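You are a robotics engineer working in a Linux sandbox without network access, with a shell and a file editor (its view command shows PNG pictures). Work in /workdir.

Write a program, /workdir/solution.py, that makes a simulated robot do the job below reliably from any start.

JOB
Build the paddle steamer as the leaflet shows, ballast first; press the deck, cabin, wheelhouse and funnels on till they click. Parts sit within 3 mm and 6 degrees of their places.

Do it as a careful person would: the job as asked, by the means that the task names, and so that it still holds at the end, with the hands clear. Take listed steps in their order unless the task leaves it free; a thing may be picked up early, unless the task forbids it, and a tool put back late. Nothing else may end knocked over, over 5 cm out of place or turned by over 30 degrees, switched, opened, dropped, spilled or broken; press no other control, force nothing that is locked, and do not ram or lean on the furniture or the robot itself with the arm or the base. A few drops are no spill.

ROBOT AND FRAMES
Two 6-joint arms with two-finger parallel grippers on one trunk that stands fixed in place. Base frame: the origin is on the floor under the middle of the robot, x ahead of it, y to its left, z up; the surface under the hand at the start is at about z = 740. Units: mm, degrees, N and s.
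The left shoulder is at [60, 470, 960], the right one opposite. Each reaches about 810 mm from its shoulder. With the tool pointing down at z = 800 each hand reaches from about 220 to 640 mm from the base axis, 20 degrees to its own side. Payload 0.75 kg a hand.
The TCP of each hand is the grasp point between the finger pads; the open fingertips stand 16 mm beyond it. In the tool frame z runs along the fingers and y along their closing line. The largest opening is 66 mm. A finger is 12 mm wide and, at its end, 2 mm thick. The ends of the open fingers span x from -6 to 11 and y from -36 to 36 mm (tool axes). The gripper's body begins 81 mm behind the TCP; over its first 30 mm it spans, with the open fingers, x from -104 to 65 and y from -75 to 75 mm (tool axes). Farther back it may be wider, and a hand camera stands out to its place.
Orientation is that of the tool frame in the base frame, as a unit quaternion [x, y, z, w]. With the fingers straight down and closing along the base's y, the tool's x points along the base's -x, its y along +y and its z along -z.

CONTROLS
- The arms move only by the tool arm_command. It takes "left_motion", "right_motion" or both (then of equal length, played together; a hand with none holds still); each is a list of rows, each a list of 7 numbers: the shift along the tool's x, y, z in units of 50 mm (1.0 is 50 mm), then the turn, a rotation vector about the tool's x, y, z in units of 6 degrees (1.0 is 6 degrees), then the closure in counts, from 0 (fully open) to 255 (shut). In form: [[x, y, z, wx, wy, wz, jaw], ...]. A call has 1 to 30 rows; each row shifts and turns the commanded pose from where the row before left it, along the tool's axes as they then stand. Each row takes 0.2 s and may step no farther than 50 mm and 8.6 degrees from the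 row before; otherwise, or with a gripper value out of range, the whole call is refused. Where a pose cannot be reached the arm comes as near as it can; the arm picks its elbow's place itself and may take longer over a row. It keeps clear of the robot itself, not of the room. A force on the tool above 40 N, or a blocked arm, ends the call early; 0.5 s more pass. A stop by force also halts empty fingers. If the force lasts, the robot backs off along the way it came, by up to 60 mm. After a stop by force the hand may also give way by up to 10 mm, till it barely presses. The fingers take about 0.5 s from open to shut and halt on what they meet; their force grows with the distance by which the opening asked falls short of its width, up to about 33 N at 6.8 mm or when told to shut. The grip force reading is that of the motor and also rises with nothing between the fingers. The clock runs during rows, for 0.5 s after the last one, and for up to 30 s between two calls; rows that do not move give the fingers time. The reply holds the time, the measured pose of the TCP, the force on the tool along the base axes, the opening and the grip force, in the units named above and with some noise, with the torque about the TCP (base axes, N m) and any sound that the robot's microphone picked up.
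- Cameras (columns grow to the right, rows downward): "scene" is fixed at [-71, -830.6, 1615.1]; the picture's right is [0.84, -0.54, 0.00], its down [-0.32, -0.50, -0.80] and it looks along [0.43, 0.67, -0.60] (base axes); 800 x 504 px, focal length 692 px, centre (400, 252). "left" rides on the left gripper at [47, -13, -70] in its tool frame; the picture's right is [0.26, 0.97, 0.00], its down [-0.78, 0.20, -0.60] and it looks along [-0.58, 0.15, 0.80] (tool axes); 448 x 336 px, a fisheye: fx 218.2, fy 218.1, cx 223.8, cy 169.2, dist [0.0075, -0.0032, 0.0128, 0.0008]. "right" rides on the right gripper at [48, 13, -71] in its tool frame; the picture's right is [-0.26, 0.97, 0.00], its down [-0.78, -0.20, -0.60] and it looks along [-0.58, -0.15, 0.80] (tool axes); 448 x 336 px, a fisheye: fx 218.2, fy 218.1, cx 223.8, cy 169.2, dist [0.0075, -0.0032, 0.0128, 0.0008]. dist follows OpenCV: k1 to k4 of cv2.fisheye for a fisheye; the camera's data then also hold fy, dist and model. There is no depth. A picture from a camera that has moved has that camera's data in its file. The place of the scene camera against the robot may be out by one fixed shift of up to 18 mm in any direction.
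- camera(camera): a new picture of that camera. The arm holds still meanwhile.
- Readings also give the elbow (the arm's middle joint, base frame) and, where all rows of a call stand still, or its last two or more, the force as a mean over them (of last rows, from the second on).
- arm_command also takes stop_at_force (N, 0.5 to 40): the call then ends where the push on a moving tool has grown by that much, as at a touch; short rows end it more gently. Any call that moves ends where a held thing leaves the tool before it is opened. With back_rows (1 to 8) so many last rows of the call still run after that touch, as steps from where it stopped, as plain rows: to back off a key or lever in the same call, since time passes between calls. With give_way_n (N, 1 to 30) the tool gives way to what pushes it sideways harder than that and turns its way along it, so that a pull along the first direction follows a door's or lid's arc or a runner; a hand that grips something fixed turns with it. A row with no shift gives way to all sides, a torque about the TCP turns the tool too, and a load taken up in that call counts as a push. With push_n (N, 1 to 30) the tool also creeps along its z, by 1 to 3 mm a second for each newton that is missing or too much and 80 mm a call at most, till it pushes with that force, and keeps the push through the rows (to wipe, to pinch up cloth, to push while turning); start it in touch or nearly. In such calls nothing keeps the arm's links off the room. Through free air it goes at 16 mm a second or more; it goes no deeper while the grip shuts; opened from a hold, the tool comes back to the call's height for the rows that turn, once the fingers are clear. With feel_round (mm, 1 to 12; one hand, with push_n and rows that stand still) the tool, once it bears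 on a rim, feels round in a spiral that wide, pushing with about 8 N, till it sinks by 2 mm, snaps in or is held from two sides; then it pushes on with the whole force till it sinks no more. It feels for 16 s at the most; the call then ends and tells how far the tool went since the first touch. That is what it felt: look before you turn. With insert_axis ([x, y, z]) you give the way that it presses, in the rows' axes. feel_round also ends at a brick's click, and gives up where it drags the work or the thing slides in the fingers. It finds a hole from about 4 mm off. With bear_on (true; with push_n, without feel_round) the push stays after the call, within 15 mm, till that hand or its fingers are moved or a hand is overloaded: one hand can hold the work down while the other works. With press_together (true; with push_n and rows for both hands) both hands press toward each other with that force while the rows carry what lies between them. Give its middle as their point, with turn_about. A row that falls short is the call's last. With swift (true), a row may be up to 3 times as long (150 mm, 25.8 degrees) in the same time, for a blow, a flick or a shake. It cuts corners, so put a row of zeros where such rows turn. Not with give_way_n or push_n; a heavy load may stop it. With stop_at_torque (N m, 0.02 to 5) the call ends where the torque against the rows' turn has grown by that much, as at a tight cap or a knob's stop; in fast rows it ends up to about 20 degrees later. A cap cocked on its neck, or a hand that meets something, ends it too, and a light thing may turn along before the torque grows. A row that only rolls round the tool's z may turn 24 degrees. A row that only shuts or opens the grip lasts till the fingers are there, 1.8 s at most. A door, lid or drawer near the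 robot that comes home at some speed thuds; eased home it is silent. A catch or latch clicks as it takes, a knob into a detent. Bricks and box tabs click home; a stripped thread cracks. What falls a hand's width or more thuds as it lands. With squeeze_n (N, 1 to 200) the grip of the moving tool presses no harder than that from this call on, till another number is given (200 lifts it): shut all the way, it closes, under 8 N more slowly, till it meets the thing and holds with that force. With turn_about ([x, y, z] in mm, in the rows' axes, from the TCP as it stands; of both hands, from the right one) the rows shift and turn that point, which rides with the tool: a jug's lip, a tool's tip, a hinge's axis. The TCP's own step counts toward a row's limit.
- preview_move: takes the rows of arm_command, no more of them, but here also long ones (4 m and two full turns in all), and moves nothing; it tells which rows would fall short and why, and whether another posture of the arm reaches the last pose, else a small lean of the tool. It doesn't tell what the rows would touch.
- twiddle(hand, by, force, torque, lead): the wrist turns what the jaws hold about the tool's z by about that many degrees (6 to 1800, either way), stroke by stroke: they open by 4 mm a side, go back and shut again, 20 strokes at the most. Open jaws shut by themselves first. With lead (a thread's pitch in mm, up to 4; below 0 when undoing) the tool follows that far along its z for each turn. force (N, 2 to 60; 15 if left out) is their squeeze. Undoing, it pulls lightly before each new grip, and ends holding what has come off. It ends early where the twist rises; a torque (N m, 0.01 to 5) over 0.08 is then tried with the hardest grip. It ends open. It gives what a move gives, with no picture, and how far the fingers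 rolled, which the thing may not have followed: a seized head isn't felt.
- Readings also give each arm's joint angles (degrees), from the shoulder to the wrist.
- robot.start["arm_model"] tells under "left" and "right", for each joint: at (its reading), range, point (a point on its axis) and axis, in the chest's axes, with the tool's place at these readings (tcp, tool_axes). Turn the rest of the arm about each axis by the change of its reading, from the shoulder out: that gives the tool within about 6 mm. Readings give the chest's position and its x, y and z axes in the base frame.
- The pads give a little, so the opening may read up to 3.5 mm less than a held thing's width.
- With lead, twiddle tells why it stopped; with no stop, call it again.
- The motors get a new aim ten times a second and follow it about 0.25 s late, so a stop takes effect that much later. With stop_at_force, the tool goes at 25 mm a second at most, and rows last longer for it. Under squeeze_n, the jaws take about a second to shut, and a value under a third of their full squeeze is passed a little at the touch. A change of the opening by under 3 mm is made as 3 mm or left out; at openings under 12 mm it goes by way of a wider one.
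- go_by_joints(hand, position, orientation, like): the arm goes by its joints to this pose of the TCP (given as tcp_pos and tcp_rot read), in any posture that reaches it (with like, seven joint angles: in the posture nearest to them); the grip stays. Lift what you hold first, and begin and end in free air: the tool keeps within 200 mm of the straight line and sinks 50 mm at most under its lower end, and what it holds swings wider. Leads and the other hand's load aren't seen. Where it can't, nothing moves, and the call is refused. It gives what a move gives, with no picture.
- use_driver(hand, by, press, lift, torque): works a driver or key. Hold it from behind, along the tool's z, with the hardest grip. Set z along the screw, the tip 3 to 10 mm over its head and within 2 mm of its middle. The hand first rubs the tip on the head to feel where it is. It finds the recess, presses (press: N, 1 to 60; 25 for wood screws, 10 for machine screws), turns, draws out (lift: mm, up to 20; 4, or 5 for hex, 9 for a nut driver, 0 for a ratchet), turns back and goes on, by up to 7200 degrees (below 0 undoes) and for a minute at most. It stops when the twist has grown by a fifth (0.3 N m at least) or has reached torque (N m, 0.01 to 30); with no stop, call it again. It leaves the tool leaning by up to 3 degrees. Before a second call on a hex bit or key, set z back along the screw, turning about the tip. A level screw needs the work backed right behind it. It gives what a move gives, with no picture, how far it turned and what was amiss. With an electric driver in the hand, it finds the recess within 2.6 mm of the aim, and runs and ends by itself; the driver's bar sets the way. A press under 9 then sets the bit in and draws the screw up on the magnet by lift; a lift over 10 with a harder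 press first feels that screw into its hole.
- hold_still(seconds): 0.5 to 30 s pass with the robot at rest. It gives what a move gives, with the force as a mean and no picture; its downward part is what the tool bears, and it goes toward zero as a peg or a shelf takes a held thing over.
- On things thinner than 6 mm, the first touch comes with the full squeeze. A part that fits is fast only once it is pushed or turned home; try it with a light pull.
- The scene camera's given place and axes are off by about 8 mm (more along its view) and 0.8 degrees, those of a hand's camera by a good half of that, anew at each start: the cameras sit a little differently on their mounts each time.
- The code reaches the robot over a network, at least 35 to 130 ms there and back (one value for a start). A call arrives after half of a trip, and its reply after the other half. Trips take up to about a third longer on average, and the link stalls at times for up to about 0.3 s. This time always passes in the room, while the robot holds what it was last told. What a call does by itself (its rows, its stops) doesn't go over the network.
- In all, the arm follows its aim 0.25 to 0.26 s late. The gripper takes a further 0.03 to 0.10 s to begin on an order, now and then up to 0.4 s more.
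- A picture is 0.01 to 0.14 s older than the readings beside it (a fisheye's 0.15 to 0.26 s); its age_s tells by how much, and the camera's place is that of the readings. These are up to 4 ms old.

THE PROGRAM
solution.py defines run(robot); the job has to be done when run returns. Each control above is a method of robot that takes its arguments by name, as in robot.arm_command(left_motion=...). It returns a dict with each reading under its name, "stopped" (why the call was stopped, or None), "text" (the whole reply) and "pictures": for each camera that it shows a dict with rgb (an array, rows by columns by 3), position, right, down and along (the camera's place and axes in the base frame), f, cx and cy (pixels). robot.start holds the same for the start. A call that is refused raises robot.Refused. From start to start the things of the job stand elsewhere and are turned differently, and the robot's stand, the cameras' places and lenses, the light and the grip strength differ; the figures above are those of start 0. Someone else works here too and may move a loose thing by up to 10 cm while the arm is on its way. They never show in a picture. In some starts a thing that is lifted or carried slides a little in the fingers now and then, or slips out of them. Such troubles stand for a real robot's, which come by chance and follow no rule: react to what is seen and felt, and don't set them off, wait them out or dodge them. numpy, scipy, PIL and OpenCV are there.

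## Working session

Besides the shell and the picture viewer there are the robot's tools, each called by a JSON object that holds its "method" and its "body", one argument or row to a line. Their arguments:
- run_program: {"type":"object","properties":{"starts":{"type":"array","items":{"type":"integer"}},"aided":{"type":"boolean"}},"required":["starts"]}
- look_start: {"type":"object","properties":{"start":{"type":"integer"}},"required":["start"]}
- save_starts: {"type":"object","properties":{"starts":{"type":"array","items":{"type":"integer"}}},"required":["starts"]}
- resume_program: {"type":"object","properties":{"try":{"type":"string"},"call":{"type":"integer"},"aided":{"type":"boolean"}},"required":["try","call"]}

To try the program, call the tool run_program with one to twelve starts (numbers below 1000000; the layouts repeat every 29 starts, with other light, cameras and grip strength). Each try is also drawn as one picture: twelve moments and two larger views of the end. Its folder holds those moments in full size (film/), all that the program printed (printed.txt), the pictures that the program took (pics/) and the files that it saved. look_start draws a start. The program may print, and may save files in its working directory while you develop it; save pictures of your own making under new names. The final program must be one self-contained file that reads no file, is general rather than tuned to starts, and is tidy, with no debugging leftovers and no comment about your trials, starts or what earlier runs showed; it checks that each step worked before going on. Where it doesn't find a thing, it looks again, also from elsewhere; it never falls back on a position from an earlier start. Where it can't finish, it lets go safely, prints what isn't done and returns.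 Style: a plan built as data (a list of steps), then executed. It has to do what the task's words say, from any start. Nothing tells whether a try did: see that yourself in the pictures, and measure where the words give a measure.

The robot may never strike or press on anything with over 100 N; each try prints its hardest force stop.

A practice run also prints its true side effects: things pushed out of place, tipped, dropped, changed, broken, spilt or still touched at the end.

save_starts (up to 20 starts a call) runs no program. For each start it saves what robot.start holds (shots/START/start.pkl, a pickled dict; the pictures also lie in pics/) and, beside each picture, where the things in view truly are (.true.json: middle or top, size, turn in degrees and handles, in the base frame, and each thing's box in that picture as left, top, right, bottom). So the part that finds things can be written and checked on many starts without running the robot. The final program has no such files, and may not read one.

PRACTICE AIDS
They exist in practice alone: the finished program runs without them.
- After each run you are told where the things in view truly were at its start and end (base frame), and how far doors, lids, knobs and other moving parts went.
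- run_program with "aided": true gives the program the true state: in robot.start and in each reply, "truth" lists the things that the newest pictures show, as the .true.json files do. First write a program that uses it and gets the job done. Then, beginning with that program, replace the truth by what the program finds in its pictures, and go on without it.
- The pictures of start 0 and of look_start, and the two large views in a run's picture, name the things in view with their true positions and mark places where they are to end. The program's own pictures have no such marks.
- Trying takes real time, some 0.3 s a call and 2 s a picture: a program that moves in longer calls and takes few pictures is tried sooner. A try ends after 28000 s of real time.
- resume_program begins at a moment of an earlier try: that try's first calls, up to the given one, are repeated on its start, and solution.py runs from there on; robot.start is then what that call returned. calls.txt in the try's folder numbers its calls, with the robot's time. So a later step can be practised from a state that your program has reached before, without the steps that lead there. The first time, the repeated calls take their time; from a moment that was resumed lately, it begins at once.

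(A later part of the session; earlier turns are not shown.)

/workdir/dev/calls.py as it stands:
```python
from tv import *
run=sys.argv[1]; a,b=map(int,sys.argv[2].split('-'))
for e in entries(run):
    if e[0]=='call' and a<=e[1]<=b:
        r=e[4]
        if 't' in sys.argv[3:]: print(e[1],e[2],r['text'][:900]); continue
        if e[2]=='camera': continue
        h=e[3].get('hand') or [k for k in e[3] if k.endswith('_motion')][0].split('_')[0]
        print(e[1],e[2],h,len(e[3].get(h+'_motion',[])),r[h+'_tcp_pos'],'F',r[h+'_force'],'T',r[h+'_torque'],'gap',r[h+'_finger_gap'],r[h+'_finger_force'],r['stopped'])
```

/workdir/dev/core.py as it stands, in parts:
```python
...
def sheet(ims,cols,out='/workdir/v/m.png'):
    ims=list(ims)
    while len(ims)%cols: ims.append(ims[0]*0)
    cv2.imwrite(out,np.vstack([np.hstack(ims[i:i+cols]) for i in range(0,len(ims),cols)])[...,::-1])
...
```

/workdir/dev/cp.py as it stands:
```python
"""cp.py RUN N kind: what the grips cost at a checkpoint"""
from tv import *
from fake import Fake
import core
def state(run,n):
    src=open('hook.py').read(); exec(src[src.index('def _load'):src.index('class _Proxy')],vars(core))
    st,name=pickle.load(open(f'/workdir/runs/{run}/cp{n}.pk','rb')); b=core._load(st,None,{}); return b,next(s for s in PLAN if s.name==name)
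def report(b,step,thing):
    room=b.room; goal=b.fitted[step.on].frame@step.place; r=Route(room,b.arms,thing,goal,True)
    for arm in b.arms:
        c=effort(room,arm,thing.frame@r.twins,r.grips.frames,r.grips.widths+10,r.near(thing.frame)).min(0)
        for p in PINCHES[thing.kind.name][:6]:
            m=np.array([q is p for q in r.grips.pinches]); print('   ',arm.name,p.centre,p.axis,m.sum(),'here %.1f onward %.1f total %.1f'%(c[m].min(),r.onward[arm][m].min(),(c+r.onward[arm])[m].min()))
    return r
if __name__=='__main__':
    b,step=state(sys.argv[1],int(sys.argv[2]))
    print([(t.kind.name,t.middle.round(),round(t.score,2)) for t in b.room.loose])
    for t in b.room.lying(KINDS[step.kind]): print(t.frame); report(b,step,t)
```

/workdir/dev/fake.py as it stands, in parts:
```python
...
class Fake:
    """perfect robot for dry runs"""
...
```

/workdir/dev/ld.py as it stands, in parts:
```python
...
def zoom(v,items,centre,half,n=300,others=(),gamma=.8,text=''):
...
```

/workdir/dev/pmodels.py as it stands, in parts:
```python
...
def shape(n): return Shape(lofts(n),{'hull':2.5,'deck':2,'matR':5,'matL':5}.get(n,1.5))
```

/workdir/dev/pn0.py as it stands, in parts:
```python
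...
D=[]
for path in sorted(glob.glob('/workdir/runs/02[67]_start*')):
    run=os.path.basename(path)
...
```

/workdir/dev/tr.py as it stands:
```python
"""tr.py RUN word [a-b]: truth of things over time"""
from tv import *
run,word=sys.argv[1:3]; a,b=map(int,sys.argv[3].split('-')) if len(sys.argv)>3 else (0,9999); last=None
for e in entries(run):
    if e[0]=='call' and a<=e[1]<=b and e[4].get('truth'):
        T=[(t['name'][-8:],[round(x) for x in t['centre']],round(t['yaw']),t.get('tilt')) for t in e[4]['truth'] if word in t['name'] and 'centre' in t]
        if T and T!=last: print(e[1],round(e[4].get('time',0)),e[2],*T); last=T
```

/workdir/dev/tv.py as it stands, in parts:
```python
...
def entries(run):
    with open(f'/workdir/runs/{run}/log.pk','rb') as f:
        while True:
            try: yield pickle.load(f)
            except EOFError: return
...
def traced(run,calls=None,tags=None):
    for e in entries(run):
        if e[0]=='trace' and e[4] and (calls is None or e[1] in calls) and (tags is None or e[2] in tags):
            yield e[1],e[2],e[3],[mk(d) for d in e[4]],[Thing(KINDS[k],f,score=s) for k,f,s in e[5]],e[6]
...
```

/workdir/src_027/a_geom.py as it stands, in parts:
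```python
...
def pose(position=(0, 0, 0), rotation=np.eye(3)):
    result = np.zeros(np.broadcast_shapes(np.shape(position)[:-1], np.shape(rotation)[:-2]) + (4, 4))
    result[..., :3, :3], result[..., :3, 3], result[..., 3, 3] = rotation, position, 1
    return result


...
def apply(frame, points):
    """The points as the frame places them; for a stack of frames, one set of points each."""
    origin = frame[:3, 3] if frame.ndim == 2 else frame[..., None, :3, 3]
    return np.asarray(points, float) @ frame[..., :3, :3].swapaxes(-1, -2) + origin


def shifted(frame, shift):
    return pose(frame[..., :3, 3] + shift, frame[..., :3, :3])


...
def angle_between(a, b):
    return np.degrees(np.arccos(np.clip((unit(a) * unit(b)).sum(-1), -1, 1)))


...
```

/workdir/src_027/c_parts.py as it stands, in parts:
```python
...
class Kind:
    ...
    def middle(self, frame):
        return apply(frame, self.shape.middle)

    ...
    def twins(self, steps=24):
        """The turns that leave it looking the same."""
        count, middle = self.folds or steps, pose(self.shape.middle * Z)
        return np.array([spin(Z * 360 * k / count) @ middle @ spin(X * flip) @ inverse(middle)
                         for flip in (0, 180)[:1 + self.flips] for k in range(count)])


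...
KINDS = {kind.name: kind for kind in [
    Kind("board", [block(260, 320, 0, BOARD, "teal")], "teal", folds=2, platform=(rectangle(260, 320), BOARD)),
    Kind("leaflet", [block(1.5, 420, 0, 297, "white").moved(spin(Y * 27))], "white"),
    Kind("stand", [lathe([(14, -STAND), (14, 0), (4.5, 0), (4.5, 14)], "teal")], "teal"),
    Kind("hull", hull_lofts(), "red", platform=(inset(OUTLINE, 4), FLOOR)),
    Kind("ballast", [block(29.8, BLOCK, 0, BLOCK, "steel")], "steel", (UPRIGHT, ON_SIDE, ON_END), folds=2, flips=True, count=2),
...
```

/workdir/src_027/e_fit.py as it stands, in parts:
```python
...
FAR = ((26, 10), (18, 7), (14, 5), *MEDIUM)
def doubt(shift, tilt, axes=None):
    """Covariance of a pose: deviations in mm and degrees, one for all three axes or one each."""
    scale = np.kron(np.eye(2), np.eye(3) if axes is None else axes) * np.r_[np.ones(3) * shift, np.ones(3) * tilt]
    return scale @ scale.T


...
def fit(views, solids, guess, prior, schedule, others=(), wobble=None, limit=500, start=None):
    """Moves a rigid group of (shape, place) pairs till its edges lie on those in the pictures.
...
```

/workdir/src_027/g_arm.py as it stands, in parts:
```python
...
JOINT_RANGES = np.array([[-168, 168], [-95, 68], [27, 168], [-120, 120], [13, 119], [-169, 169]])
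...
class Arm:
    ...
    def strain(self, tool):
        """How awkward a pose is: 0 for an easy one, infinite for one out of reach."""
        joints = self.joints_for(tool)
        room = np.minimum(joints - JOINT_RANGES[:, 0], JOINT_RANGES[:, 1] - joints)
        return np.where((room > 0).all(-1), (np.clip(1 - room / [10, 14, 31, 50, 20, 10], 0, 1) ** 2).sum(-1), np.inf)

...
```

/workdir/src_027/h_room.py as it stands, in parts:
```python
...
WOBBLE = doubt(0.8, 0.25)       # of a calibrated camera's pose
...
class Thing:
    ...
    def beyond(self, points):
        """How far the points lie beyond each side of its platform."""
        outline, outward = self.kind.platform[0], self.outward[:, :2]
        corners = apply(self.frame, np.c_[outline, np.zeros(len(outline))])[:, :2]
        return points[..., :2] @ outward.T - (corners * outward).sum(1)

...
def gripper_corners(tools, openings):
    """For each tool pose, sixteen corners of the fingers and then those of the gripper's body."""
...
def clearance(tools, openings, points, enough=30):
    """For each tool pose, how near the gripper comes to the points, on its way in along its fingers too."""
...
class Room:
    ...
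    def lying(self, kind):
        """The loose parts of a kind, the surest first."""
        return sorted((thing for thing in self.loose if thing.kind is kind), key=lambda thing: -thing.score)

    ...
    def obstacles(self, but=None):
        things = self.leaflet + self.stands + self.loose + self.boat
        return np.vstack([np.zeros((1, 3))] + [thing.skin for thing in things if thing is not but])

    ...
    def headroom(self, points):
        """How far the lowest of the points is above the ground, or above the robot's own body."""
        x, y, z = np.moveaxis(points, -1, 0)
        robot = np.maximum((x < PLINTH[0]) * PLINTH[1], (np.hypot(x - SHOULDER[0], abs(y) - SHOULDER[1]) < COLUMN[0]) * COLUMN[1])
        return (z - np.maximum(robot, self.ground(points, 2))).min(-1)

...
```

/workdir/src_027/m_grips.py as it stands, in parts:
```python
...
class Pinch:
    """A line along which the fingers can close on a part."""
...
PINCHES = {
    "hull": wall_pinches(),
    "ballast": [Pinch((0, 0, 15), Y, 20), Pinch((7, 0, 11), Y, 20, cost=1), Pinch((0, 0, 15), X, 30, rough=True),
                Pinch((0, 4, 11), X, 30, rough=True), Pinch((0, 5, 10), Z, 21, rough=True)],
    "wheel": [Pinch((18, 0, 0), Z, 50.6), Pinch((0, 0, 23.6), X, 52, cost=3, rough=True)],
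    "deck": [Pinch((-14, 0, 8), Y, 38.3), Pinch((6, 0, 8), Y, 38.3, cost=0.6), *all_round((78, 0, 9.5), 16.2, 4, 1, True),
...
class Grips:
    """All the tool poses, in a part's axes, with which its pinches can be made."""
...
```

View /workdir/v/m.png

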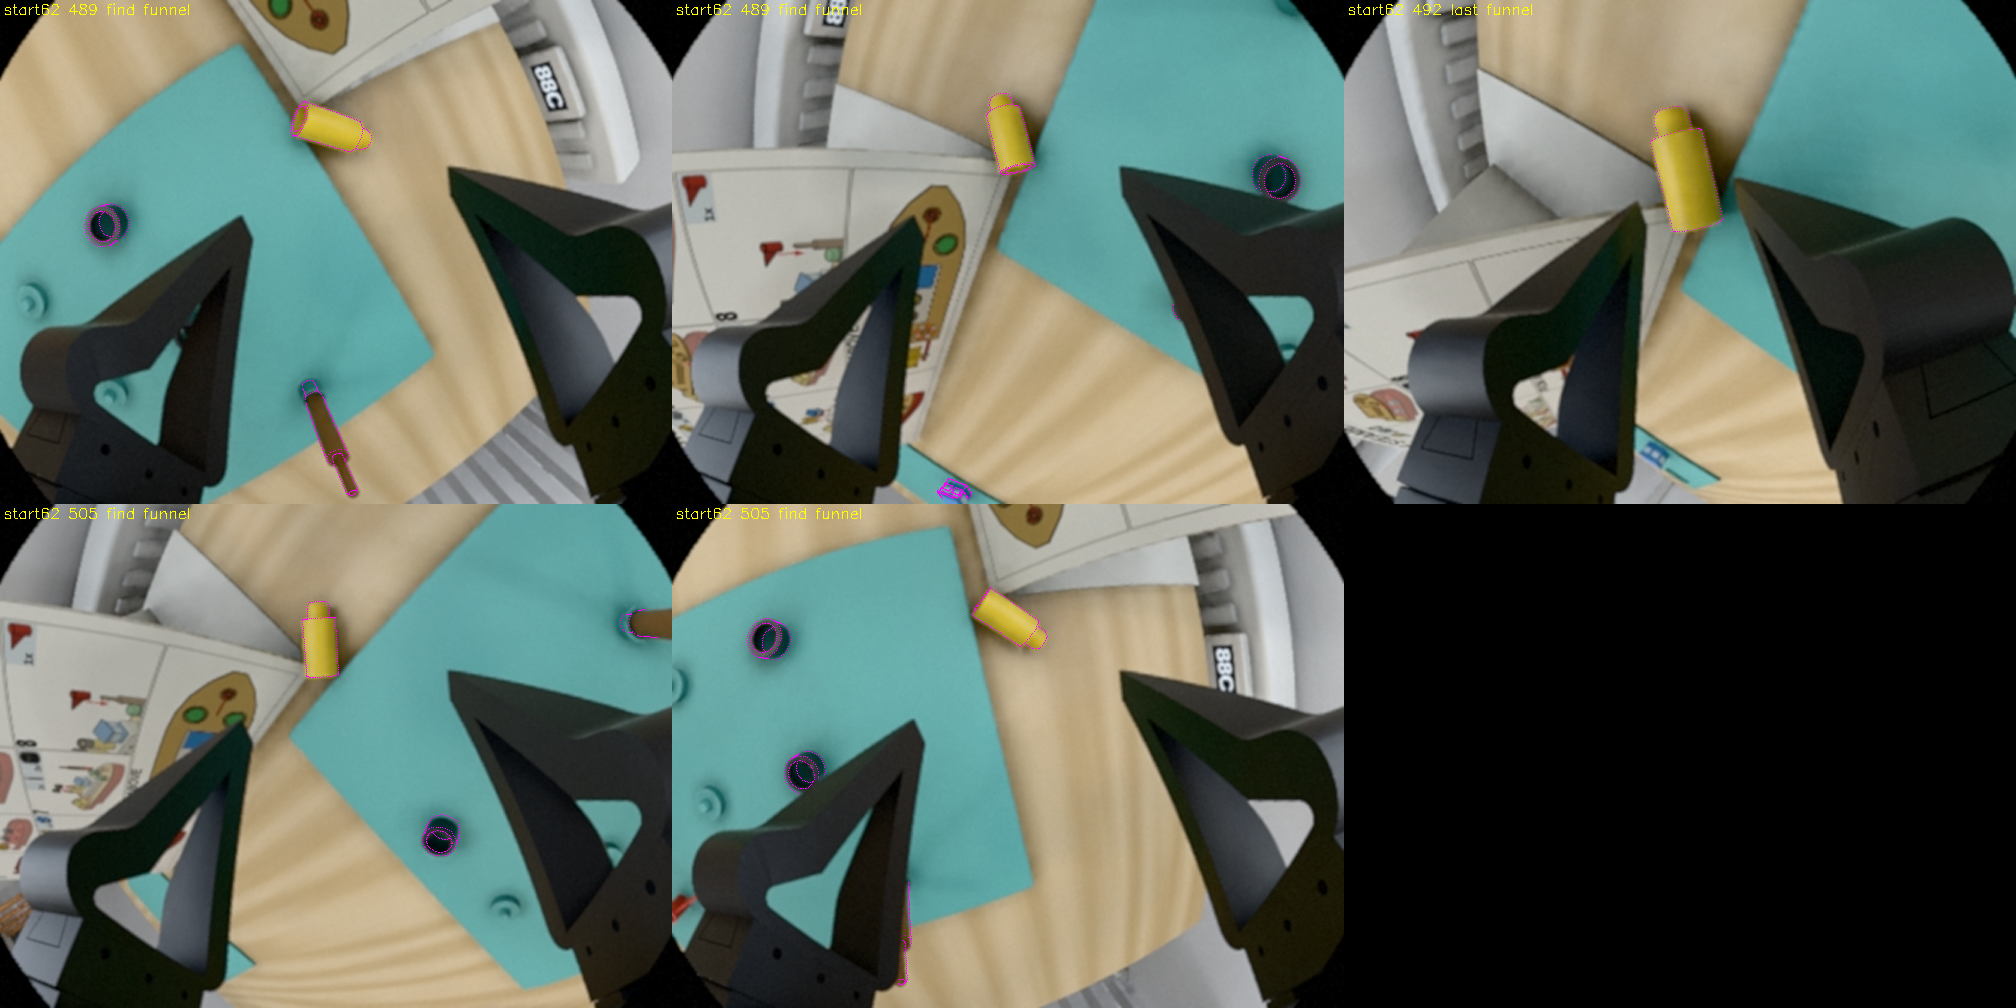

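```bash
cd /workdir/dev; export OMP_NUM_THREADS=1 OPENBLAS_NUM_THREADS=1; cat > q8.py <<'E'
from cp import *
b,step=state('027_start62',483); print([a.offsets for a in b.arms])
for e in entries('027_start62'):
    if e[0]=='call' and 490<=e[1]<=497 and e[2]!='camera': print(e[1],e[4]['right_joint angles'], e[4]['text'][-200:].replace('\n','|'))
import glob
for p in sorted(glob.glob('/workdir/runs/02[67]_start*')):
    run=os.path.basename(p); n=min(int(f.split('cp')[-1][:-3]) for f in glob.glob(p+'/cp*.pk')); b,_=state(run,n); print(run,b.arms[0].offsets.round(1),b.arms[1].offsets.round(1))
b,step=state('027_start62',505); print(b.room.lying(KINDS['funnel'])[0].frame)
R=Fake(3); print(R.start['arm_model']['right'])
E
python q8.py; grep -h touch ../runs/02[67]_start*/trace.txt | cut -d' ' -f3- | awk '{print}' | head -70
```

```text
[array([ 2.84, -0.52,  0.23, -6.  ,  0.98, -0.29]), array([ 0.28, -0.01, -0.16, -0.44, -1.06,  3.28])]
490 [26.6, 52.4, 0.0, 51.8, -18.9, 52.7, -91.5] right_joint angles: [26.6, 52.4, 0.0, 51.8, -18.9, 52.7, -91.5]|right_elbow: [305.1, -346.9, 1096.0]|chest position: [-0.1, -0.1, 960.0]|chest axes: [[1.0, 0.0, 0.0], [0.0, 1.0, 0.0], [0.0, 0.0, 1.0]]
491 [19.2, 58.9, 0.0, 52.5, 6.6, 36.2, -111.7] right_elbow: [332.1, -374.9, 1064.0]|right joints allow a turn about the tool's z of: [280.0, -60.0]|chest position: [-0.1, -0.1, 960.0]|chest axes: [[1.0, 0.0, 0.0], [0.0, 1.0, 0.0], [0.0, 0.0, 1.0]]
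493 [19.2, 58.9, 0.0, 52.6, 6.5, 35.6, -111.7] |right_joint angles: [19.2, 58.9, 0.0, 52.6, 6.5, 35.6, -111.7]|right_elbow: [332.1, -374.9, 1064.0]|chest position: [-0.1, -0.1, 960.0]|chest axes: [[1.0, 0.0, 0.0], [0.0, 1.0, 0.0], [0.0, 0.0, 1.0]]
494 [19.2, 66.6, 0.0, 40.8, 6.5, 40.0, -111.3] right_elbow: [342.1, -371.7, 1023.9]|right joints allow a turn about the tool's z of: [280.0, -60.0]|chest position: [-0.1, -0.1, 960.0]|chest axes: [[1.0, 0.0, 0.0], [0.0, 1.0, 0.0], [0.0, 0.0, 1.0]]
495 [19.2, 67.4, 0.0, 39.5, 6.4, 40.0, -111.5] right_elbow: [343.0, -371.1, 1019.9]|right joints allow a turn about the tool's z of: [280.0, -60.0]|chest position: [-0.1, -0.1, 960.0]|chest axes: [[1.0, 0.0, 0.0], [0.0, 1.0, 0.0], [0.0, 0.0, 1.0]]
496 [19.0, 64.7, 0.0, 44.4, 7.0, 38.1, -112.3] right_elbow: [341.0, -374.0, 1034.1]|right joints allow a turn about the tool's z of: [280.0, -60.0]|chest position: [-0.1, -0.1, 960.0]|chest axes: [[1.0, 0.0, 0.0], [0.0, 1.0, 0.0], [0.0, 0.0, 1.0]]
497 [18.5, 64.4, 0.0, 44.2, 7.2, 38.7, -112.2] right_elbow: [341.0, -375.9, 1035.9]|right joints allow a turn about the tool's z of: [280.0, -60.0]|chest position: [-0.1, -0.1, 960.0]|chest axes: [[1.0, 0.0, 0.0], [0.0, 1.0, 0.0], [0.0, 0.0, 1.0]]
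026_start43 [ 1.3  0.  -0.6 -2.2  3.   1.7] [ 1.2 -0.2  0.2 -2.5 -1.1  1. ]
026_start45 [ 0.5  0.7 -1.8  0.1  2.   0.2] [ 0.9 -0.  -0.1 -3.3 -1.   1.4]
026_start46 [ 0.4  0.1 -0.5  1.   0.1  2.7] [-0.8 -0.1 -0.4  2.8 -1.4  2.5]
026_start47 [-0.6 -0.1 -0.1  3.2 -0.5 -2.1] [-0.5  0.2 -0.8  1.1 -0.4 -1.4]
026_start49 [-0.8  0.2 -0.4  2.9  0.3  3.4] [-0.9 -0.3 -0.1  1.8  0.9  4.1]
026_start50 [ 1.8  0.2 -0.8 -3.7  0.  -0.5] [-0.5 -0.1 -0.3  1.  -1.5 -1.7]
026_start51 [ 0.4 -0.1 -0.2 -0.9  0.7  2.3] [ 0.6  0.1  0.  -3.3  0.6 -1.8]
026_start53 [ 1.6  0.3 -0.8 -2.2  1.4  4.2] [ 1.   0.1 -0.1 -3.1 -1.4  1.9]
026_start55 [ 1.6 -0.3  0.  -3.5 -0.   0.9] [ 0.6  0.1 -0.3 -1.8 -0.6 -0.3]
026_start65 [ 1.  -0.  -0.5 -3.4 -1.3  2.5] [-0.1  0.2 -0.4 -1.9 -0.  -0.1]
027_start58 [ 0.8 -0.2  0.3 -0.6 -0.3 -2.3] [-0.5 -0.2 -0.   1.5 -1.   1.6]
027_start59 [ 0.4 -0.2  0.3  0.1 -0.9  3. ] [-1.1 -0.3  0.   3.1 -0.7 -1.7]
027_start60 [ 0.7 -0.1 -0.3 -1.5 -0.7  0.8] [-0.5 -0.3 -0.1  1.1 -1.2 -3. ]
027_start61 [ 0.4  0.3 -0.9  0.9  0.8  4. ] [-1.3  0.1 -1.1  4.1 -0.2 -0.2]
027_start62 [ 2.8 -0.5  0.2 -6.   1.  -0.3] [ 0.3 -0.  -0.2 -0.4 -1.1  3.3]
027_start63 [ 0.6  0.2 -0.5  0.2  2.7  0.1] [ 0.9  0.5 -0.9 -2.4  1.1  1.4]
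027_start64 [-0.3  0.2 -0.8  1.4  0.8 -0.5] [-0.2 -0.1 -0.4  0.1  0.7  2.5]
027_start66 [ 0.5 -0.3 -0.1 -2.9 -1.6  0.5] [ 0.7  0.3 -0.2 -5.   0.6 -2.8]
027_start67 [ 0.7 -0.1 -0.5 -1.7 -0.2 -3.1] [ 0.8  0.2 -0.4 -2.4 -1.7  1.4]
027_start68 [ 0.1 -0.2 -0.1  1.1 -2.5 -2.3] [-1.2 -0.5  0.2  3.3 -2.9  3.2]
027_start70 [ 2.1 -0.1 -0.3 -2.6  2.6 -0.8] [ 0.9  0.6 -1.  -1.2 -1.9 -2. ]
027_start77 [-0.2  0.3 -0.4  2.5 -0.6  1.2] [ 0.4  0.3 -0.6 -0.6 -2.1  1.3]
[[   0.69    0.      0.72  709.96]
 [   0.72   -0.     -0.69 -203.47]
 [   0.      1.     -0.    750.21]
 [   0.      0.      0.      1.  ]]
{'at': [51.93, 17.13, 0.0, 81.86, -0.05, 82.24, 51.68], 'range': [[-175.0, 175.0], [-104.0, 70.0], [0.0, 0.0], [2.0, 178.0], [-175.0, 175.0], [-105.0, 126.0], [-175.0, 175.0]], 'point': [[60.0, -470.0, -48.1], [60.0, -470.0, 0.0], [60.0, -470.0, 0.0], [149.6, -355.6, 269.1], [271.4, -200.1, 237.9], [332.3, -122.3, 222.3], [331.0, -124.2, 117.6]], 'axis': [[0.0, 0.0, 1.0], [-0.7873, 0.6166, 0.0], [0.0, 0.0, 0.0], [-0.7873, 0.6166, 0.0], [0.609, 0.7776, -0.1563], [-0.7874, 0.6165, -0.0008], [-0.0127, -0.0174, -0.9998]], 'slides': [False, False, False, False, False, False, False], 'tcp': [329.8, -125.8, 22.6], 'tool_axes': [[-0.9999, -0.0036, 0.0119], [-0.0038, 0.9998, -0.0174], [-0.0119, -0.0174, -0.9998]]}
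touch barrel spare[2.06] rise[1.16] F[-1.0 0.3 4.6]
touch funnel spare[2.30] rise[1.49] F[-3.6 1.0 11.3]
touch funnel top spare[1.51] rise[1.74] F[-3.4 -2.1 3.1]
touch funnel top spare[2.05] rise[1.48] F[1.7 -0.1 0.1]
touch funnel spare[2.45] rise[5.58] F[-4.5 -2.9 9.9]
touch funnel spare[0.84] rise[1.40] F[-2.3 -0.7 0.1]
touch funnel spare[2.12] rise[8.35] F[-2.4 0.1 13.7]
touch funnel spare[2.33] rise[5.98] F[-3.1 -1.0 12.1]
touch funnel top spare[2.44] rise[1.10] F[-3.6 -0.5 0.2]
touch funnel spare[1.78] rise[3.28] F[-3.1 -1.1 1.8]
touch pennant spare[1.04] rise[1.96] F[-4.2 -2.4 11.9]
touch funnel top spare[1.79] rise[0.89] F[-1.7 -3.2 11.8]
touch funnel top spare[1.90] rise[1.71] F[-1.0 0.6 -0.2]
touch ballast spare[0.15] rise[0.95] F[-2.0 1.3 1.1]
touch funnel spare[1.95] rise[3.39] F[-1.4 -0.4 0.1]
touch funnel top spare[2.35] rise[2.16] F[-3.5 -1.6 1.8]
touch ballast spare[1.64] rise[1.40] F[-0.5 1.4 2.1]
touch funnel top spare[2.37] rise[3.38] F[-2.3 -0.5 1.0]
touch funnel spare[2.18] rise[0.96] F[-1.5 0.0 0.3]
touch funnel top spare[0.05] rise[-0.37] F[-0.8 0.0 -0.4]
touch funnel top spare[-0.14] rise[-0.43] F[3.2 -0.1 -0.5]
touch funnel top spare[1.54] rise[0.96] F[0.8 -0.8 0.6]
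touch funnel top spare[2.00] rise[-0.11] F[-3.3 -0.1 2.0]
touch funnel spare[0.87] rise[1.36] F[-1.9 -0.5 1.4]
touch funnel spare[2.44] rise[0.66] F[-1.7 1.0 7.8]
touch funnel top spare[2.39] rise[0.77] F[-0.9 -1.7 2.3]
touch funnel spare[2.49] rise[-0.08] F[-0.5 3.1 8.8]
touch funnel top spare[2.45] rise[0.97] F[-4.8 -1.7 0.7]
touch funnel top spare[1.03] rise[1.79] F[-1.9 -0.5 -0.1]
touch pennant spare[1.15] rise[1.45] F[-2.8 -0.2 6.5]
touch funnel spare[1.91] rise[2.68] F[-1.9 -1.4 1.3]
touch funnel spare[1.69] rise[2.98] F[-0.7 0.0 1.1]
touch funnel spare[2.21] rise[0.72] F[-1.1 0.3 5.6]
touch funnel spare[0.45] rise[1.01] F[-3.1 -4.6 12.6]
touch funnel top spare[2.45] rise[2.91] F[-1.3 -1.1 1.8]
touch pennant spare[0.74] rise[2.52] F[-2.5 -0.2 5.4]
touch pennant spare[2.17] rise[3.10] F[-8.1 0.4 14.1]
touch pennant spare[2.30] rise[11.01] F[0.7 -3.4 18.3]
touch pennant spare[2.24] rise[2.82] F[-4.9 -1.0 13.4]
touch pennant spare[1.53] rise[4.02] F[-8.1 -2.4 14.3]
touch pennant spare[1.80] rise[4.13] F[-2.4 1.8 8.3]
touch funnel spare[2.09] rise[0.31] F[-2.6 -0.5 1.6]
touch funnel spare[1.74] rise[6.62] F[-0.4 -0.1 0.7]
touch funnel spare[1.88] rise[2.82] F[-2.5 -0.3 0.8]
touch funnel spare[2.17] rise[-0.23] F[-1.9 -1.0 4.1]
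touch funnel spare[2.20] rise[-0.20] F[-2.2 -0.4 2.4]
touch funnel top spare[1.56] rise[0.47] F[1.8 1.5 -0.9]
touch funnel top spare[2.00] rise[0.24] F[-0.9 -0.7 -0.3]
touch funnel spare[2.00] rise[3.56] F[-1.4 -0.7 -0.4]
touch funnel top spare[2.26] rise[2.74] F[-4.5 -1.0 0.6]
touch funnel top spare[1.76] rise[2.84] F[-0.3 1.1 0.6]
touch funnel spare[2.43] rise[1.18] F[-3.9 -2.3 6.8]
touch funnel top spare[1.47] rise[0.99] F[-3.1 -1.4 -0.1]
touch funnel top spare[1.49] rise[0.10] F[-2.9 -1.4 0.0]
touch funnel spare[1.99] rise[4.28] F[-5.0 -2.6 14.3]
touch funnel top spare[2.16] rise[0.36] F[0.1 0.3 0.8]
touch funnel top spare[2.16] rise[0.50] F[-2.5 -0.4 0.7]
touch funnel top spare[2.03] rise[2.95] F[0.5 -0.3 0.1]
touch funnel top spare[1.34] rise[-0.24] F[-0.8 0.3 0.0]
touch funnel top spare[0.74] rise[-0.94] F[-1.7 -0.3 0.7]
touch pennant spare[1.74] rise[-0.67] F[-1.5 0.5 5.7]
touch pennant spare[0.46] rise[2.38] F[-0.3 1.2 7.1]
touch pennant spare[0.97] rise[-0.70] F[-2.3 0.6 3.1]
touch pennant spare[1.99] rise[0.06] F[-1.1 -0.6 7.8]
touch pennant spare[0.20] rise[2.40] F[-2.3 -1.9 7.1]
touch pennant spare[0.38] rise[0.03] F[-2.8 0.9 6.1]
touch funnel spare[2.26] rise[0.12] F[-1.3 -5.4 11.3]
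touch funnel top spare[2.03] rise[0.86] F[-2.0 -1.5 -0.1]
touch funnel top spare[0.84] rise[0.60] F[-1.8 -0.9 -0.1]
touch funnel top spare[1.34] rise[0.66] F[0.2 -0.2 0.0]
```

```bash
cd /workdir/dev; export OMP_NUM_THREADS=1 OPENBLAS_NUM_THREADS=1; cat > q9.py <<'E'
from cp import *
import core
for n in (505,483):
  b,step=state('027_start62',n); room=b.room; thing=room.lying(KINDS[step.kind])[0]; arm=b.arms[1]
  print([(t.kind.name,t.middle.round()) for t in room.loose])
  core.PINCHES['funnel']=[Pinch((0,0,26),Y,20),Pinch((0,0,22),Y,20,2.5,1),Pinch((0,0,12),Y,20,2.5,1),Pinch((0,0,22),Y,20,1,1),Pinch((0,0,23),Z,46,0,3,True)]
  G=Grips(thing.kind); frames=thing.frame@thing.kind.twins(72); pts=room.obstacles(thing); fixed=room.leaflet[0].skin
  for lim in (68,69.5):
   core.JOINT_RANGES[1,1]=lim
   for p in core.PINCHES[thing.kind.name]:
    m=np.array([q is p for q in G.pinches]); tools=(frames[:,None]@G.frames[m][None]).reshape(-1,4,4); op=p.width+10
    tilt=angle_between(tools[:,:3,2],-Z); slope=abs(angle_between(tools[:,:3,1],-Z)-90)
    st=arm.strain(tools)+arm.strain(shifted(tools,15*Z-15*tools[:,:3,2])); c=gripper_corners(tools,p.width+3); tips,body=room.headroom(c[:,:16]),room.headroom(c[:,16:])
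    ok=np.isfinite(st)&(tilt<75)&(body>0)&(tips>-1)
    if not ok.any(): print(lim,p.centre,p.depth,'no reach'); continue
    sp=clearance(tools[ok],op,pts); sl=clearance(tools[ok],op,fixed)
    R=np.c_[tilt[ok],slope[ok],st[ok],tips[ok],body[ok],sp,sl]
    R=R[np.argsort(-np.minimum(R[:,3],R[:,5]))][:8:2]
    print(lim,p.centre,p.depth,'tilt slope strain tips body spare leaflet'); print(R.round(1))
E
python q9.py
```

```text
[('wheelhouse', array([615., 272., 762.])), ('mast', array([ 616., -357.,  795.])), ('pennant', array([ 438., -338.,  759.])), ('funnel top', array([ 583., -275.,  754.])), ('funnel top', array([ 583., -194.,  754.])), ('funnel', array([ 727., -219.,  750.]))]
68 (0, 0, 26) 5 no reach
68 (0, 0, 22) 2.5 tilt slope strain tips body spare leaflet
[[40.6 40.   1.3 -0.7 15.2 -0.8  0.4]
 [40.6 40.   1.5 -0.7 19.7 -0.8  0.4]
 [37.7 35.   1.6 -0.4 21.  -1.  -1. ]
 [37.7 35.   1.4 -0.4 11.3 -1.  -1. ]]
68 (0, 0, 12) 2.5 tilt slope strain tips body spare leaflet
[[35.7 35.   1.8  0.1 24.6 -0.1 -0.1]
 [37.7 35.   1.1 -0.4 11.4  0.2  0.2]
 [37.7 35.   1.2 -0.4 21.   0.2  0.2]
 [40.8 35.   1.  -0.8 11.5  0.5  0.5]]
68 (0, 0, 22) 1 tilt slope strain tips body spare leaflet
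[[37.7 35.   1.3  0.8 12.5 -0.3 -0.3]
 [37.7 35.   1.4  0.8 22.2 -0.3 -0.3]
 [40.8 35.   1.2  0.3 12.6 -0.6 -0.6]
 [44.7 35.   1.2 -0.2  2.2 -0.8 -0.8]]
68 (0, 0, 23) 0 no reach
69.5 (0, 0, 26) 5 no reach
69.5 (0, 0, 22) 2.5 tilt slope strain tips body spare leaflet
[[40.6 40.   1.1 -0.7 15.2 -0.8  0.4]
 [40.6 40.   1.3 -0.7 19.7 -0.8  0.4]
 [37.7 35.   1.3 -0.4 21.  -1.  -1. ]
 [37.7 35.   1.2 -0.4 11.3 -1.  -1. ]]
69.5 (0, 0, 12) 2.5 tilt slope strain tips body spare leaflet
[[35.7 35.   1.9  0.1 29.5 -0.1 -0.1]
 [35.7 35.   1.6  0.1 24.6 -0.1 -0.1]
 [37.7 35.   0.9 -0.4 11.4  0.2  0.2]
 [37.7 35.   1.  -0.4 21.   0.2  0.2]]
69.5 (0, 0, 22) 1 tilt slope strain tips body spare leaflet
[[37.7 35.   1.1  0.8 12.5 -0.3 -0.3]
 [37.7 35.   1.2  0.8 22.2 -0.3 -0.3]
 [40.8 35.   1.   0.3 12.6 -0.6 -0.6]
 [44.7 35.   1.  -0.2  2.2 -0.8 -0.8]]
69.5 (0, 0, 23) 0 no reach
[('funnel', array([ 721., -225.,  752.])), ('wheelhouse', array([615., 272., 762.])), ('mast', array([ 616., -357.,  795.])), ('funnel top', array([ 585., -273.,  754.])), ('funnel top', array([ 584., -192.,  755.])), ('pennant', array([ 438., -338.,  759.]))]
68 (0, 0, 26) 5 no reach
68 (0, 0, 22) 2.5 tilt slope strain tips body spare leaflet
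[[34.4 33.9  1.6  2.4 31.6  5.   5. ]
 [34.4 33.9  1.8  2.4 35.3  5.   5. ]
 [36.1 33.9  1.3  1.9 18.4  4.4  4.4]
 [36.1 33.9  1.3  1.9 27.1  4.4  4.4]]
68 (0, 0, 12) 2.5 no reach
68 (0, 0, 22) 1 tilt slope strain tips body spare leaflet
[[34.4 33.9  1.5  3.6 32.8  5.7  5.7]
 [34.4 33.9  1.6  3.6 36.6  5.7  5.7]
 [36.1 33.9  1.2  3.1 19.6  5.1  5.1]
 [36.1 33.9  1.2  3.1 28.3  5.1  5.1]]
68 (0, 0, 23) 0 no reach
69.5 (0, 0, 26) 5 tilt slope strain tips body spare leaflet
[[34.4 33.9  1.8 -0.6 28.5  5.7  5.7]]
69.5 (0, 0, 22) 2.5 tilt slope strain tips body spare leaflet
[[34.4 33.9  1.4  2.4 31.6  5.   5. ]
 [34.4 33.9  1.5  2.4 35.3  5.   5. ]
 [36.1 33.9  1.1  1.9 18.4  4.4  4.4]
 [36.1 33.9  1.1  1.9 27.1  4.4  4.4]]
69.5 (0, 0, 12) 2.5 no reach
69.5 (0, 0, 22) 1 tilt slope strain tips body spare leaflet
[[34.4 33.9  1.3  3.6 32.8  5.7  5.7]
 [34.4 33.9  1.4  3.6 36.6  5.7  5.7]
 [36.1 33.9  1.   3.1 19.6  5.1  5.1]
 [36.1 33.9  1.   3.1 28.3  5.1  5.1]]
69.5 (0, 0, 23) 0 no reach
```

```bash
cd /workdir/dev; export OMP_NUM_THREADS=1 OPENBLAS_NUM_THREADS=1; grep -h -B3 "MISHAP the fingers missed" ../runs/02[5-7]_start*/trace.txt | grep -v pennant | cut -c1-170; python tr.py 027_start60 "steamer funnel" | head -24 | cut -c1-140
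```

```text
512 978s find funnel score[1.68 1.40]
515 988s last funnel score[1.32] moved[-0.1 -0.3 -0.0 0.0 -0.0 0.1] cost[5.21] tilt[37.54]
518 992s grip funnel gap[41.80] width[20] miss[-0.1 1.1 -9.0 0.4 -0.7 0.2] shut[0.0 0.0 0.0 0.0 0.0 -0.0]
520 994s MISHAP the fingers missed the funnel 
--
612 1171s find funnel score[1.40]
616 1184s last funnel score[1.26] moved[-1.3 -1.4 -0.0 -0.1 0.0 0.2] cost[6.27] tilt[45.10]
619 1189s grip funnel gap[41.80] width[20] miss[-2.4 0.1 -7.8 -0.5 1.0 0.0] shut[0.0 0.0 0.0 -0.0 -0.0 0.0]
621 1192s MISHAP the fingers missed the funnel 
--
626 1202s find funnel score[1.39]
629 1211s last funnel score[1.32] moved[-0.2 -0.2 0.1 0.0 -0.0 -0.0] cost[7.22] tilt[37.49]
632 1215s grip funnel gap[41.80] width[20] miss[1.1 0.6 -8.2 0.6 -0.7 -0.1] shut[0.0 -0.0 -0.0 -0.0 -0.0 -0.0]
634 1218s MISHAP the fingers missed the funnel 
--
639 1228s find funnel score[1.33]
643 1243s last funnel score[1.28] moved[-0.5 -0.3 -0.3 0.1 -0.1 0.3] cost[8.04] tilt[0.08]
646 1247s grip funnel gap[41.80] width[20] miss[1.1 0.7 -4.4 -0.2 0.4 0.0] shut[0.0 0.0 0.0 0.0 0.0 0.0]
648 1250s MISHAP the fingers missed the funnel 
--
--
--
--
--
--
--
492 974s last funnel score[1.37] moved[0.2 0.4 1.0 0.1 0.3 0.2] cost[26.57] tilt[34.33]
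495 979s touch funnel spare[1.74] rise[6.62] F[-0.4 -0.1 0.7]
497 982s grip funnel gap[0.00] width[20] miss[-0.3 -1.0 -1.0 0.3 0.1 -0.2] shut[4.7 -0.7 -2.9 -0.1 0.0 0.6]
499 985s MISHAP the fingers missed the funnel 
--
--
1 1 go_by_joints ('r funnel', [647, -334, 758], -56, 90)
384 734 arm_command ('r funnel', [647, -334, 758], -139, 90)
385 736 arm_command ('r funnel', [649, -333, 758], 37, 90)
532 1020 arm_command ('r funnel', [650, -333, 758], 39, 90)
533 1022 arm_command ('r funnel', [652, -333, 788], 40, 89)
534 1027 arm_command ('r funnel', [295, -439, 774], 2, 89)
536 1028 go_by_joints ('r funnel', [295, -438, 774], 2, 89)
537 1030 arm_command ('r funnel', [291, -439, 754], 1, 90)
538 1031 arm_command ('r funnel', [293, -440, 750], 1, 89)
539 1032 arm_command ('r funnel', [293, -440, 750], 1, 90)
540 1034 arm_command ('r funnel', [295, -440, 750], 0, 90)
552 1059 arm_command ('r funnel', [297, -440, 750], 0, 90)
553 1060 arm_command ('r funnel', [296, -439, 778], 0, 90)
554 1064 arm_command ('r funnel', [339, -380, 750], 6, 91)
555 1064 go_by_joints ('r funnel', [340, -380, 750], 6, 90)
568 1094 arm_command ('r funnel', [339, -379, 779], 6, 90)
569 1100 arm_command ('r funnel', [300, -435, 832], 135, 20)
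570 1103 arm_command ('r funnel', [296, -442, 786], 153, 0)
573 1106 arm_command ('r funnel', [295, -441, 768], 153, 0)
574 1107 arm_command ('r funnel', [295, -442, 763], 153, 0)
589 1133 arm_command ('r funnel', [295, -443, 763], 152, 0)
590 1135 arm_command ('r funnel', [295, -443, 791], 152, 0)
591 1142 arm_command ('r funnel', [273, 17, 871], 60, 0)
593 1143 go_by_joints ('r funnel', [274, 18, 871], 60, 0)
```

```bash
cd /workdir/dev; export OMP_NUM_THREADS=1 OPENBLAS_NUM_THREADS=1; sed -n '/^505\|^506\|^507/,/^660/p' ../runs/027_start60/trace.txt | grep -vE "held|boat|aim|over|press" | cut -c1-170 | head -60; python calls.py 027_start60 516-519;python calls.py 027_start60 617-620; python calls.py 027_start60 644-647; python tv.py 027_start60 515,529,616,629,643,657 z45
```

```text
507 969s == aft funnel cpu[85.75]
512 978s find funnel score[1.68 1.40]
515 988s last funnel score[1.32] moved[-0.1 -0.3 -0.0 0.0 -0.0 0.1] cost[5.21] tilt[37.54]
518 992s grip funnel gap[41.80] width[20] miss[-0.1 1.1 -9.0 0.4 -0.7 0.2] shut[0.0 0.0 0.0 0.0 0.0 -0.0]
520 994s MISHAP the fingers missed the funnel 
520 994s == aft funnel cpu[89.28]
525 1006s find funnel score[1.65 1.40]
528 1015s last funnel score[1.58] moved[0.2 -0.2 0.4 0.2 0.1 0.1] cost[8.93] tilt[16.55]
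532 1020s grip funnel gap[18.90] width[20] miss[-0.3 -0.7 -2.3 -0.3 0.0 -0.0] shut[1.4 -0.1 -0.1 0.0 0.4 -0.2]
535 1027s put funnel tilt[7.47] at[300.0 -417.0 750.0]
538 1031s down  miss[-0.0 0.1 0.5 -0.2 0.0 -0.0]
541 1036s == aft funnel cpu[94.26]
546 1044s find funnel score[1.40 1.38]
549 1055s last funnel score[1.31] moved[-0.4 0.1 -0.1 0.1 -0.0 0.1] cost[5.41] tilt[41.51]
552 1059s grip funnel gap[18.50] width[20] miss[0.6 0.7 -0.8 -0.0 -0.1 0.2] shut[-0.1 1.2 0.2 -0.4 -0.0 -0.3]
554 1064s == aft funnel cpu[98.71]
560 1073s find funnel score[1.41 1.40]
564 1088s last funnel score[1.31] moved[-0.1 0.2 -0.2 -0.2 -0.0 -0.1] cost[5.89] tilt[37.48]
567 1092s grip funnel gap[18.50] width[20] miss[1.1 -0.7 -0.7 0.1 0.2 -0.2] shut[-0.4 0.9 0.1 -0.2 -0.1 0.1]
571 1103s put funnel tilt[52.24] at[300.0 -440.0 740.0]
574 1107s down  miss[1.0 -1.0 1.0 0.2 -0.4 -0.1]
577 1111s == aft funnel cpu[103.14]
582 1122s find funnel score[1.40 1.30]
585 1128s last funnel score[1.24] moved[0.1 0.1 -0.2 -0.0 0.1 -0.1] cost[0.49] tilt[0.18]
589 1133s grip funnel gap[18.90] width[20] miss[0.7 -1.0 -0.0 -0.0 0.1 0.2] shut[0.4 0.4 -0.1 -0.1 0.1 0.1]
600 1152s in  off[-0.3 0.2 10.5] want[9.80]
601 1154s seat  off[-0.1 0.2 3.6]
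603 1156s   !  ['heard: snap'] 
607 1160s == fore funnel cpu[107.50]
612 1171s find funnel score[1.40]
616 1184s last funnel score[1.26] moved[-1.3 -1.4 -0.0 -0.1 0.0 0.2] cost[6.27] tilt[45.10]
619 1189s grip funnel gap[41.80] width[20] miss[-2.4 0.1 -7.8 -0.5 1.0 0.0] shut[0.0 0.0 0.0 -0.0 -0.0 0.0]
621 1192s MISHAP the fingers missed the funnel 
621 1192s == fore funnel cpu[112.05]
626 1202s find funnel score[1.39]
629 1211s last funnel score[1.32] moved[-0.2 -0.2 0.1 0.0 -0.0 -0.0] cost[7.22] tilt[37.49]
632 1215s grip funnel gap[41.80] width[20] miss[1.1 0.6 -8.2 0.6 -0.7 -0.1] shut[0.0 -0.0 -0.0 -0.0 -0.0 -0.0]
634 1218s MISHAP the fingers missed the funnel 
634 1218s == fore funnel cpu[115.70]
639 1228s find funnel score[1.33]
643 1243s last funnel score[1.28] moved[-0.5 -0.3 -0.3 0.1 -0.1 0.3] cost[8.04] tilt[0.08]
646 1247s grip funnel gap[41.80] width[20] miss[1.1 0.7 -4.4 -0.2 0.4 0.0] shut[0.0 0.0 0.0 0.0 0.0 0.0]
648 1250s MISHAP the fingers missed the funnel 
648 1250s == fore funnel cpu[119.67]
653 1258s find funnel score[1.37]
656 1267s last funnel score[1.31] moved[-0.0 0.0 0.4 -0.2 0.1 -0.3] cost[8.18] tilt[7.48]
660 1272s grip funnel gap[18.50] width[20] miss[0.6 0.2 0.1 -0.8 0.2 0.1] shut[0.0 0.2 -0.1 -0.0 0.1 0.0]
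516 go_by_joints right 0 [374.6, -234.6, 783.9] F [-0.4, 0.8, -0.5] T [0.07, 0.01, 0.03] gap 42.2 0.0 None
517 arm_command right 6 [365.2, -248.7, 764.6] F [1.8, 3.0, 8.9] T [-0.12, -0.14, -0.01] gap 41.8 0.1 None
518 arm_command right 4 [365.1, -248.9, 764.6] F [0.0, 3.5, 7.6] T [-0.08, -0.15, 0.01] gap 41.8 0.2 None
519 arm_command right 2 [365.1, -248.9, 764.7] F [0.7, 2.8, 6.9] T [-0.08, -0.11, -0.01] gap 41.8 0.0 None
617 go_by_joints right 0 [375.5, -234.9, 786.8] F [-1.3, -0.8, -0.9] T [0.07, -0.06, 0.09] gap 41.8 0.1 None
618 arm_command right 7 [362.6, -254.7, 768.7] F [0.7, 2.2, 5.2] T [-0.04, -0.05, 0.05] gap 41.8 0.0 None
619 arm_command right 4 [362.3, -255.1, 768.7] F [-0.9, 1.3, 5.8] T [-0.05, -0.15, 0.04] gap 41.8 0.0 None
620 arm_command right 2 [362.3, -255.1, 768.7] F [-0.6, 0.3, 4.9] T [-0.05, -0.12, 0.05] gap 41.8 0.0 None
644 go_by_joints right 0 [354.1, -265.1, 787.4] F [-0.3, -0.2, -0.7] T [0.01, -0.04, -0.01] gap 41.8 0.1 None
645 arm_command right 6 [354.1, -264.7, 763.5] F [-3.2, -1.3, 7.4] T [-0.03, -0.18, -0.06] gap 41.4 0.0 None
646 arm_command right 4 [354.6, -264.2, 763.0] F [-1.8, -0.1, 4.9] T [0.0, -0.18, 0.01] gap 41.8 0.0 None
647 arm_command right 2 [356.0, -263.3, 763.2] F [0.0, 0.7, 1.1] T [-0.02, 0.04, -0.01] gap 41.8 0.0 None
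```

View /workdir/v/m.png

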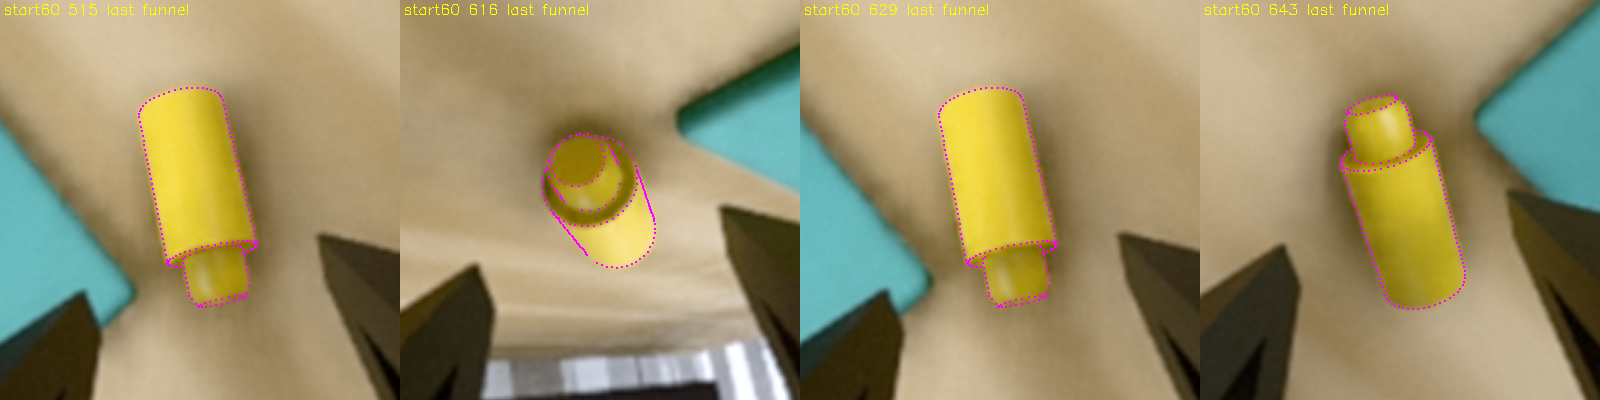

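```bash
cd /workdir/dev; export OMP_NUM_THREADS=1 OPENBLAS_NUM_THREADS=1; cat > q10.py <<'E'
from cp import *
import glob
b,step=state('027_start60',507); ims=[]
for n,tag,name,V,T,k in traced('027_start60',[515,643]):
    ims.append(zoom(V[0],[t.solid for t in b.room.boards],T[0].middle,60,400))
sheet(ims,2)
# board error in all runs, from the close looks
for p in sorted(glob.glob('/workdir/runs/02[67]_start*'))[::2]:
    run=os.path.basename(p); n=min(int(f.split('cp')[-1][:-3]) for f in glob.glob(p+'/cp*.pk')); b,_=state(run,n)
    VV=[(V,T) for n,tag,name,V,T,k in traced(run,None,('find',))]
    out=[]
    for bd in b.room.boards:
        R=[]
        for V,T in VV:
            if bd.beyond(V[0].eye).max()>60: continue
            f=fit(V,[(bd.kind.shape,pose())],bd.frame,doubt([6,6,.3],[.1,.1,2]),FAR[1:],[t.solid for t in T+b.room.leaflet],WOBBLE)
            c=apply(bd.frame,bd.kind.shape.corners); c2=apply(f.frame,bd.kind.shape.corners); i=np.linalg.norm(c-V[0].eye,axis=1).argmin()
            if f.quality>.5: R.append(np.linalg.norm((c2-c)[i,:2]))
        out.append(np.percentile(R,[50,90,100]).round(1) if R else None)
    print(run,out)
E
python q10.py; sed -n 1,178p ../src/l_survey.py | grep -n -i "board" 
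```

```text
026_start43 [array([1.3, 1.4, 1.5]), array([0.9, 2.8, 3.1])]
026_start46 [array([1.9, 3.1, 3.5]), array([1.9, 3.3, 3.8])]
026_start49 [array([1.4, 2.3, 3.1]), array([1.7, 2.3, 4.4])]
026_start51 [array([1.9, 2.7, 3. ]), array([1.8, 3.5, 3.7])]
026_start55 [array([1.4, 1.9, 2.1]), array([1.8, 4.2, 5. ])]
027_start58 [array([1.5, 1.8, 1.8]), array([1.8, 2.9, 3.7])]
027_start60 [array([1.7, 2.6, 2.7]), array([1.6, 3. , 3.8])]
027_start62 [array([0.7, 1.6, 1.7]), array([3.5, 3.8, 3.9])]
027_start64 [array([1.3, 2. , 2. ]), array([1.7, 2.5, 2.9])]
027_start67 [array([0.9, 1.2, 1.4]), array([10.6, 26.3, 26.5])]
027_start70 [array([1.1, 1.8, 2. ]), array([3.8, 4.5, 5.3])]
5:TABLE_CELLS = np.stack(np.meshgrid(*(np.arange(a, b, CELL) for a, b in zip(TABLE_FROM, TABLE_TO)), TABLE + BOARD), -1)[:, :, 0]
47:    return TABLE_CELLS[np.unravel_index(red.argmax(), red.shape)] - BOARD * Z
50:def find_boards(views):
52:    boards = []
57:            found = fit(views, [(KINDS["board"].shape, pose())], guess, doubt([15, 15, 0.1], [0.1, 0.1, 5]), FAR[1:-1],
59:            boards.append(Thing(KINDS["board"], found.frame))
60:    return boards
173:    room.boards = find_boards([view.arm.placed(view) for view in views])
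174:    calibrate(arms, [found for view in views for landmark in [*room.boards, hull]
178:    trace("survey", "", views, [(t.kind.name, t.frame, t.score) for t in room.boards + room.leaflet + room.loose])  # DEV
```

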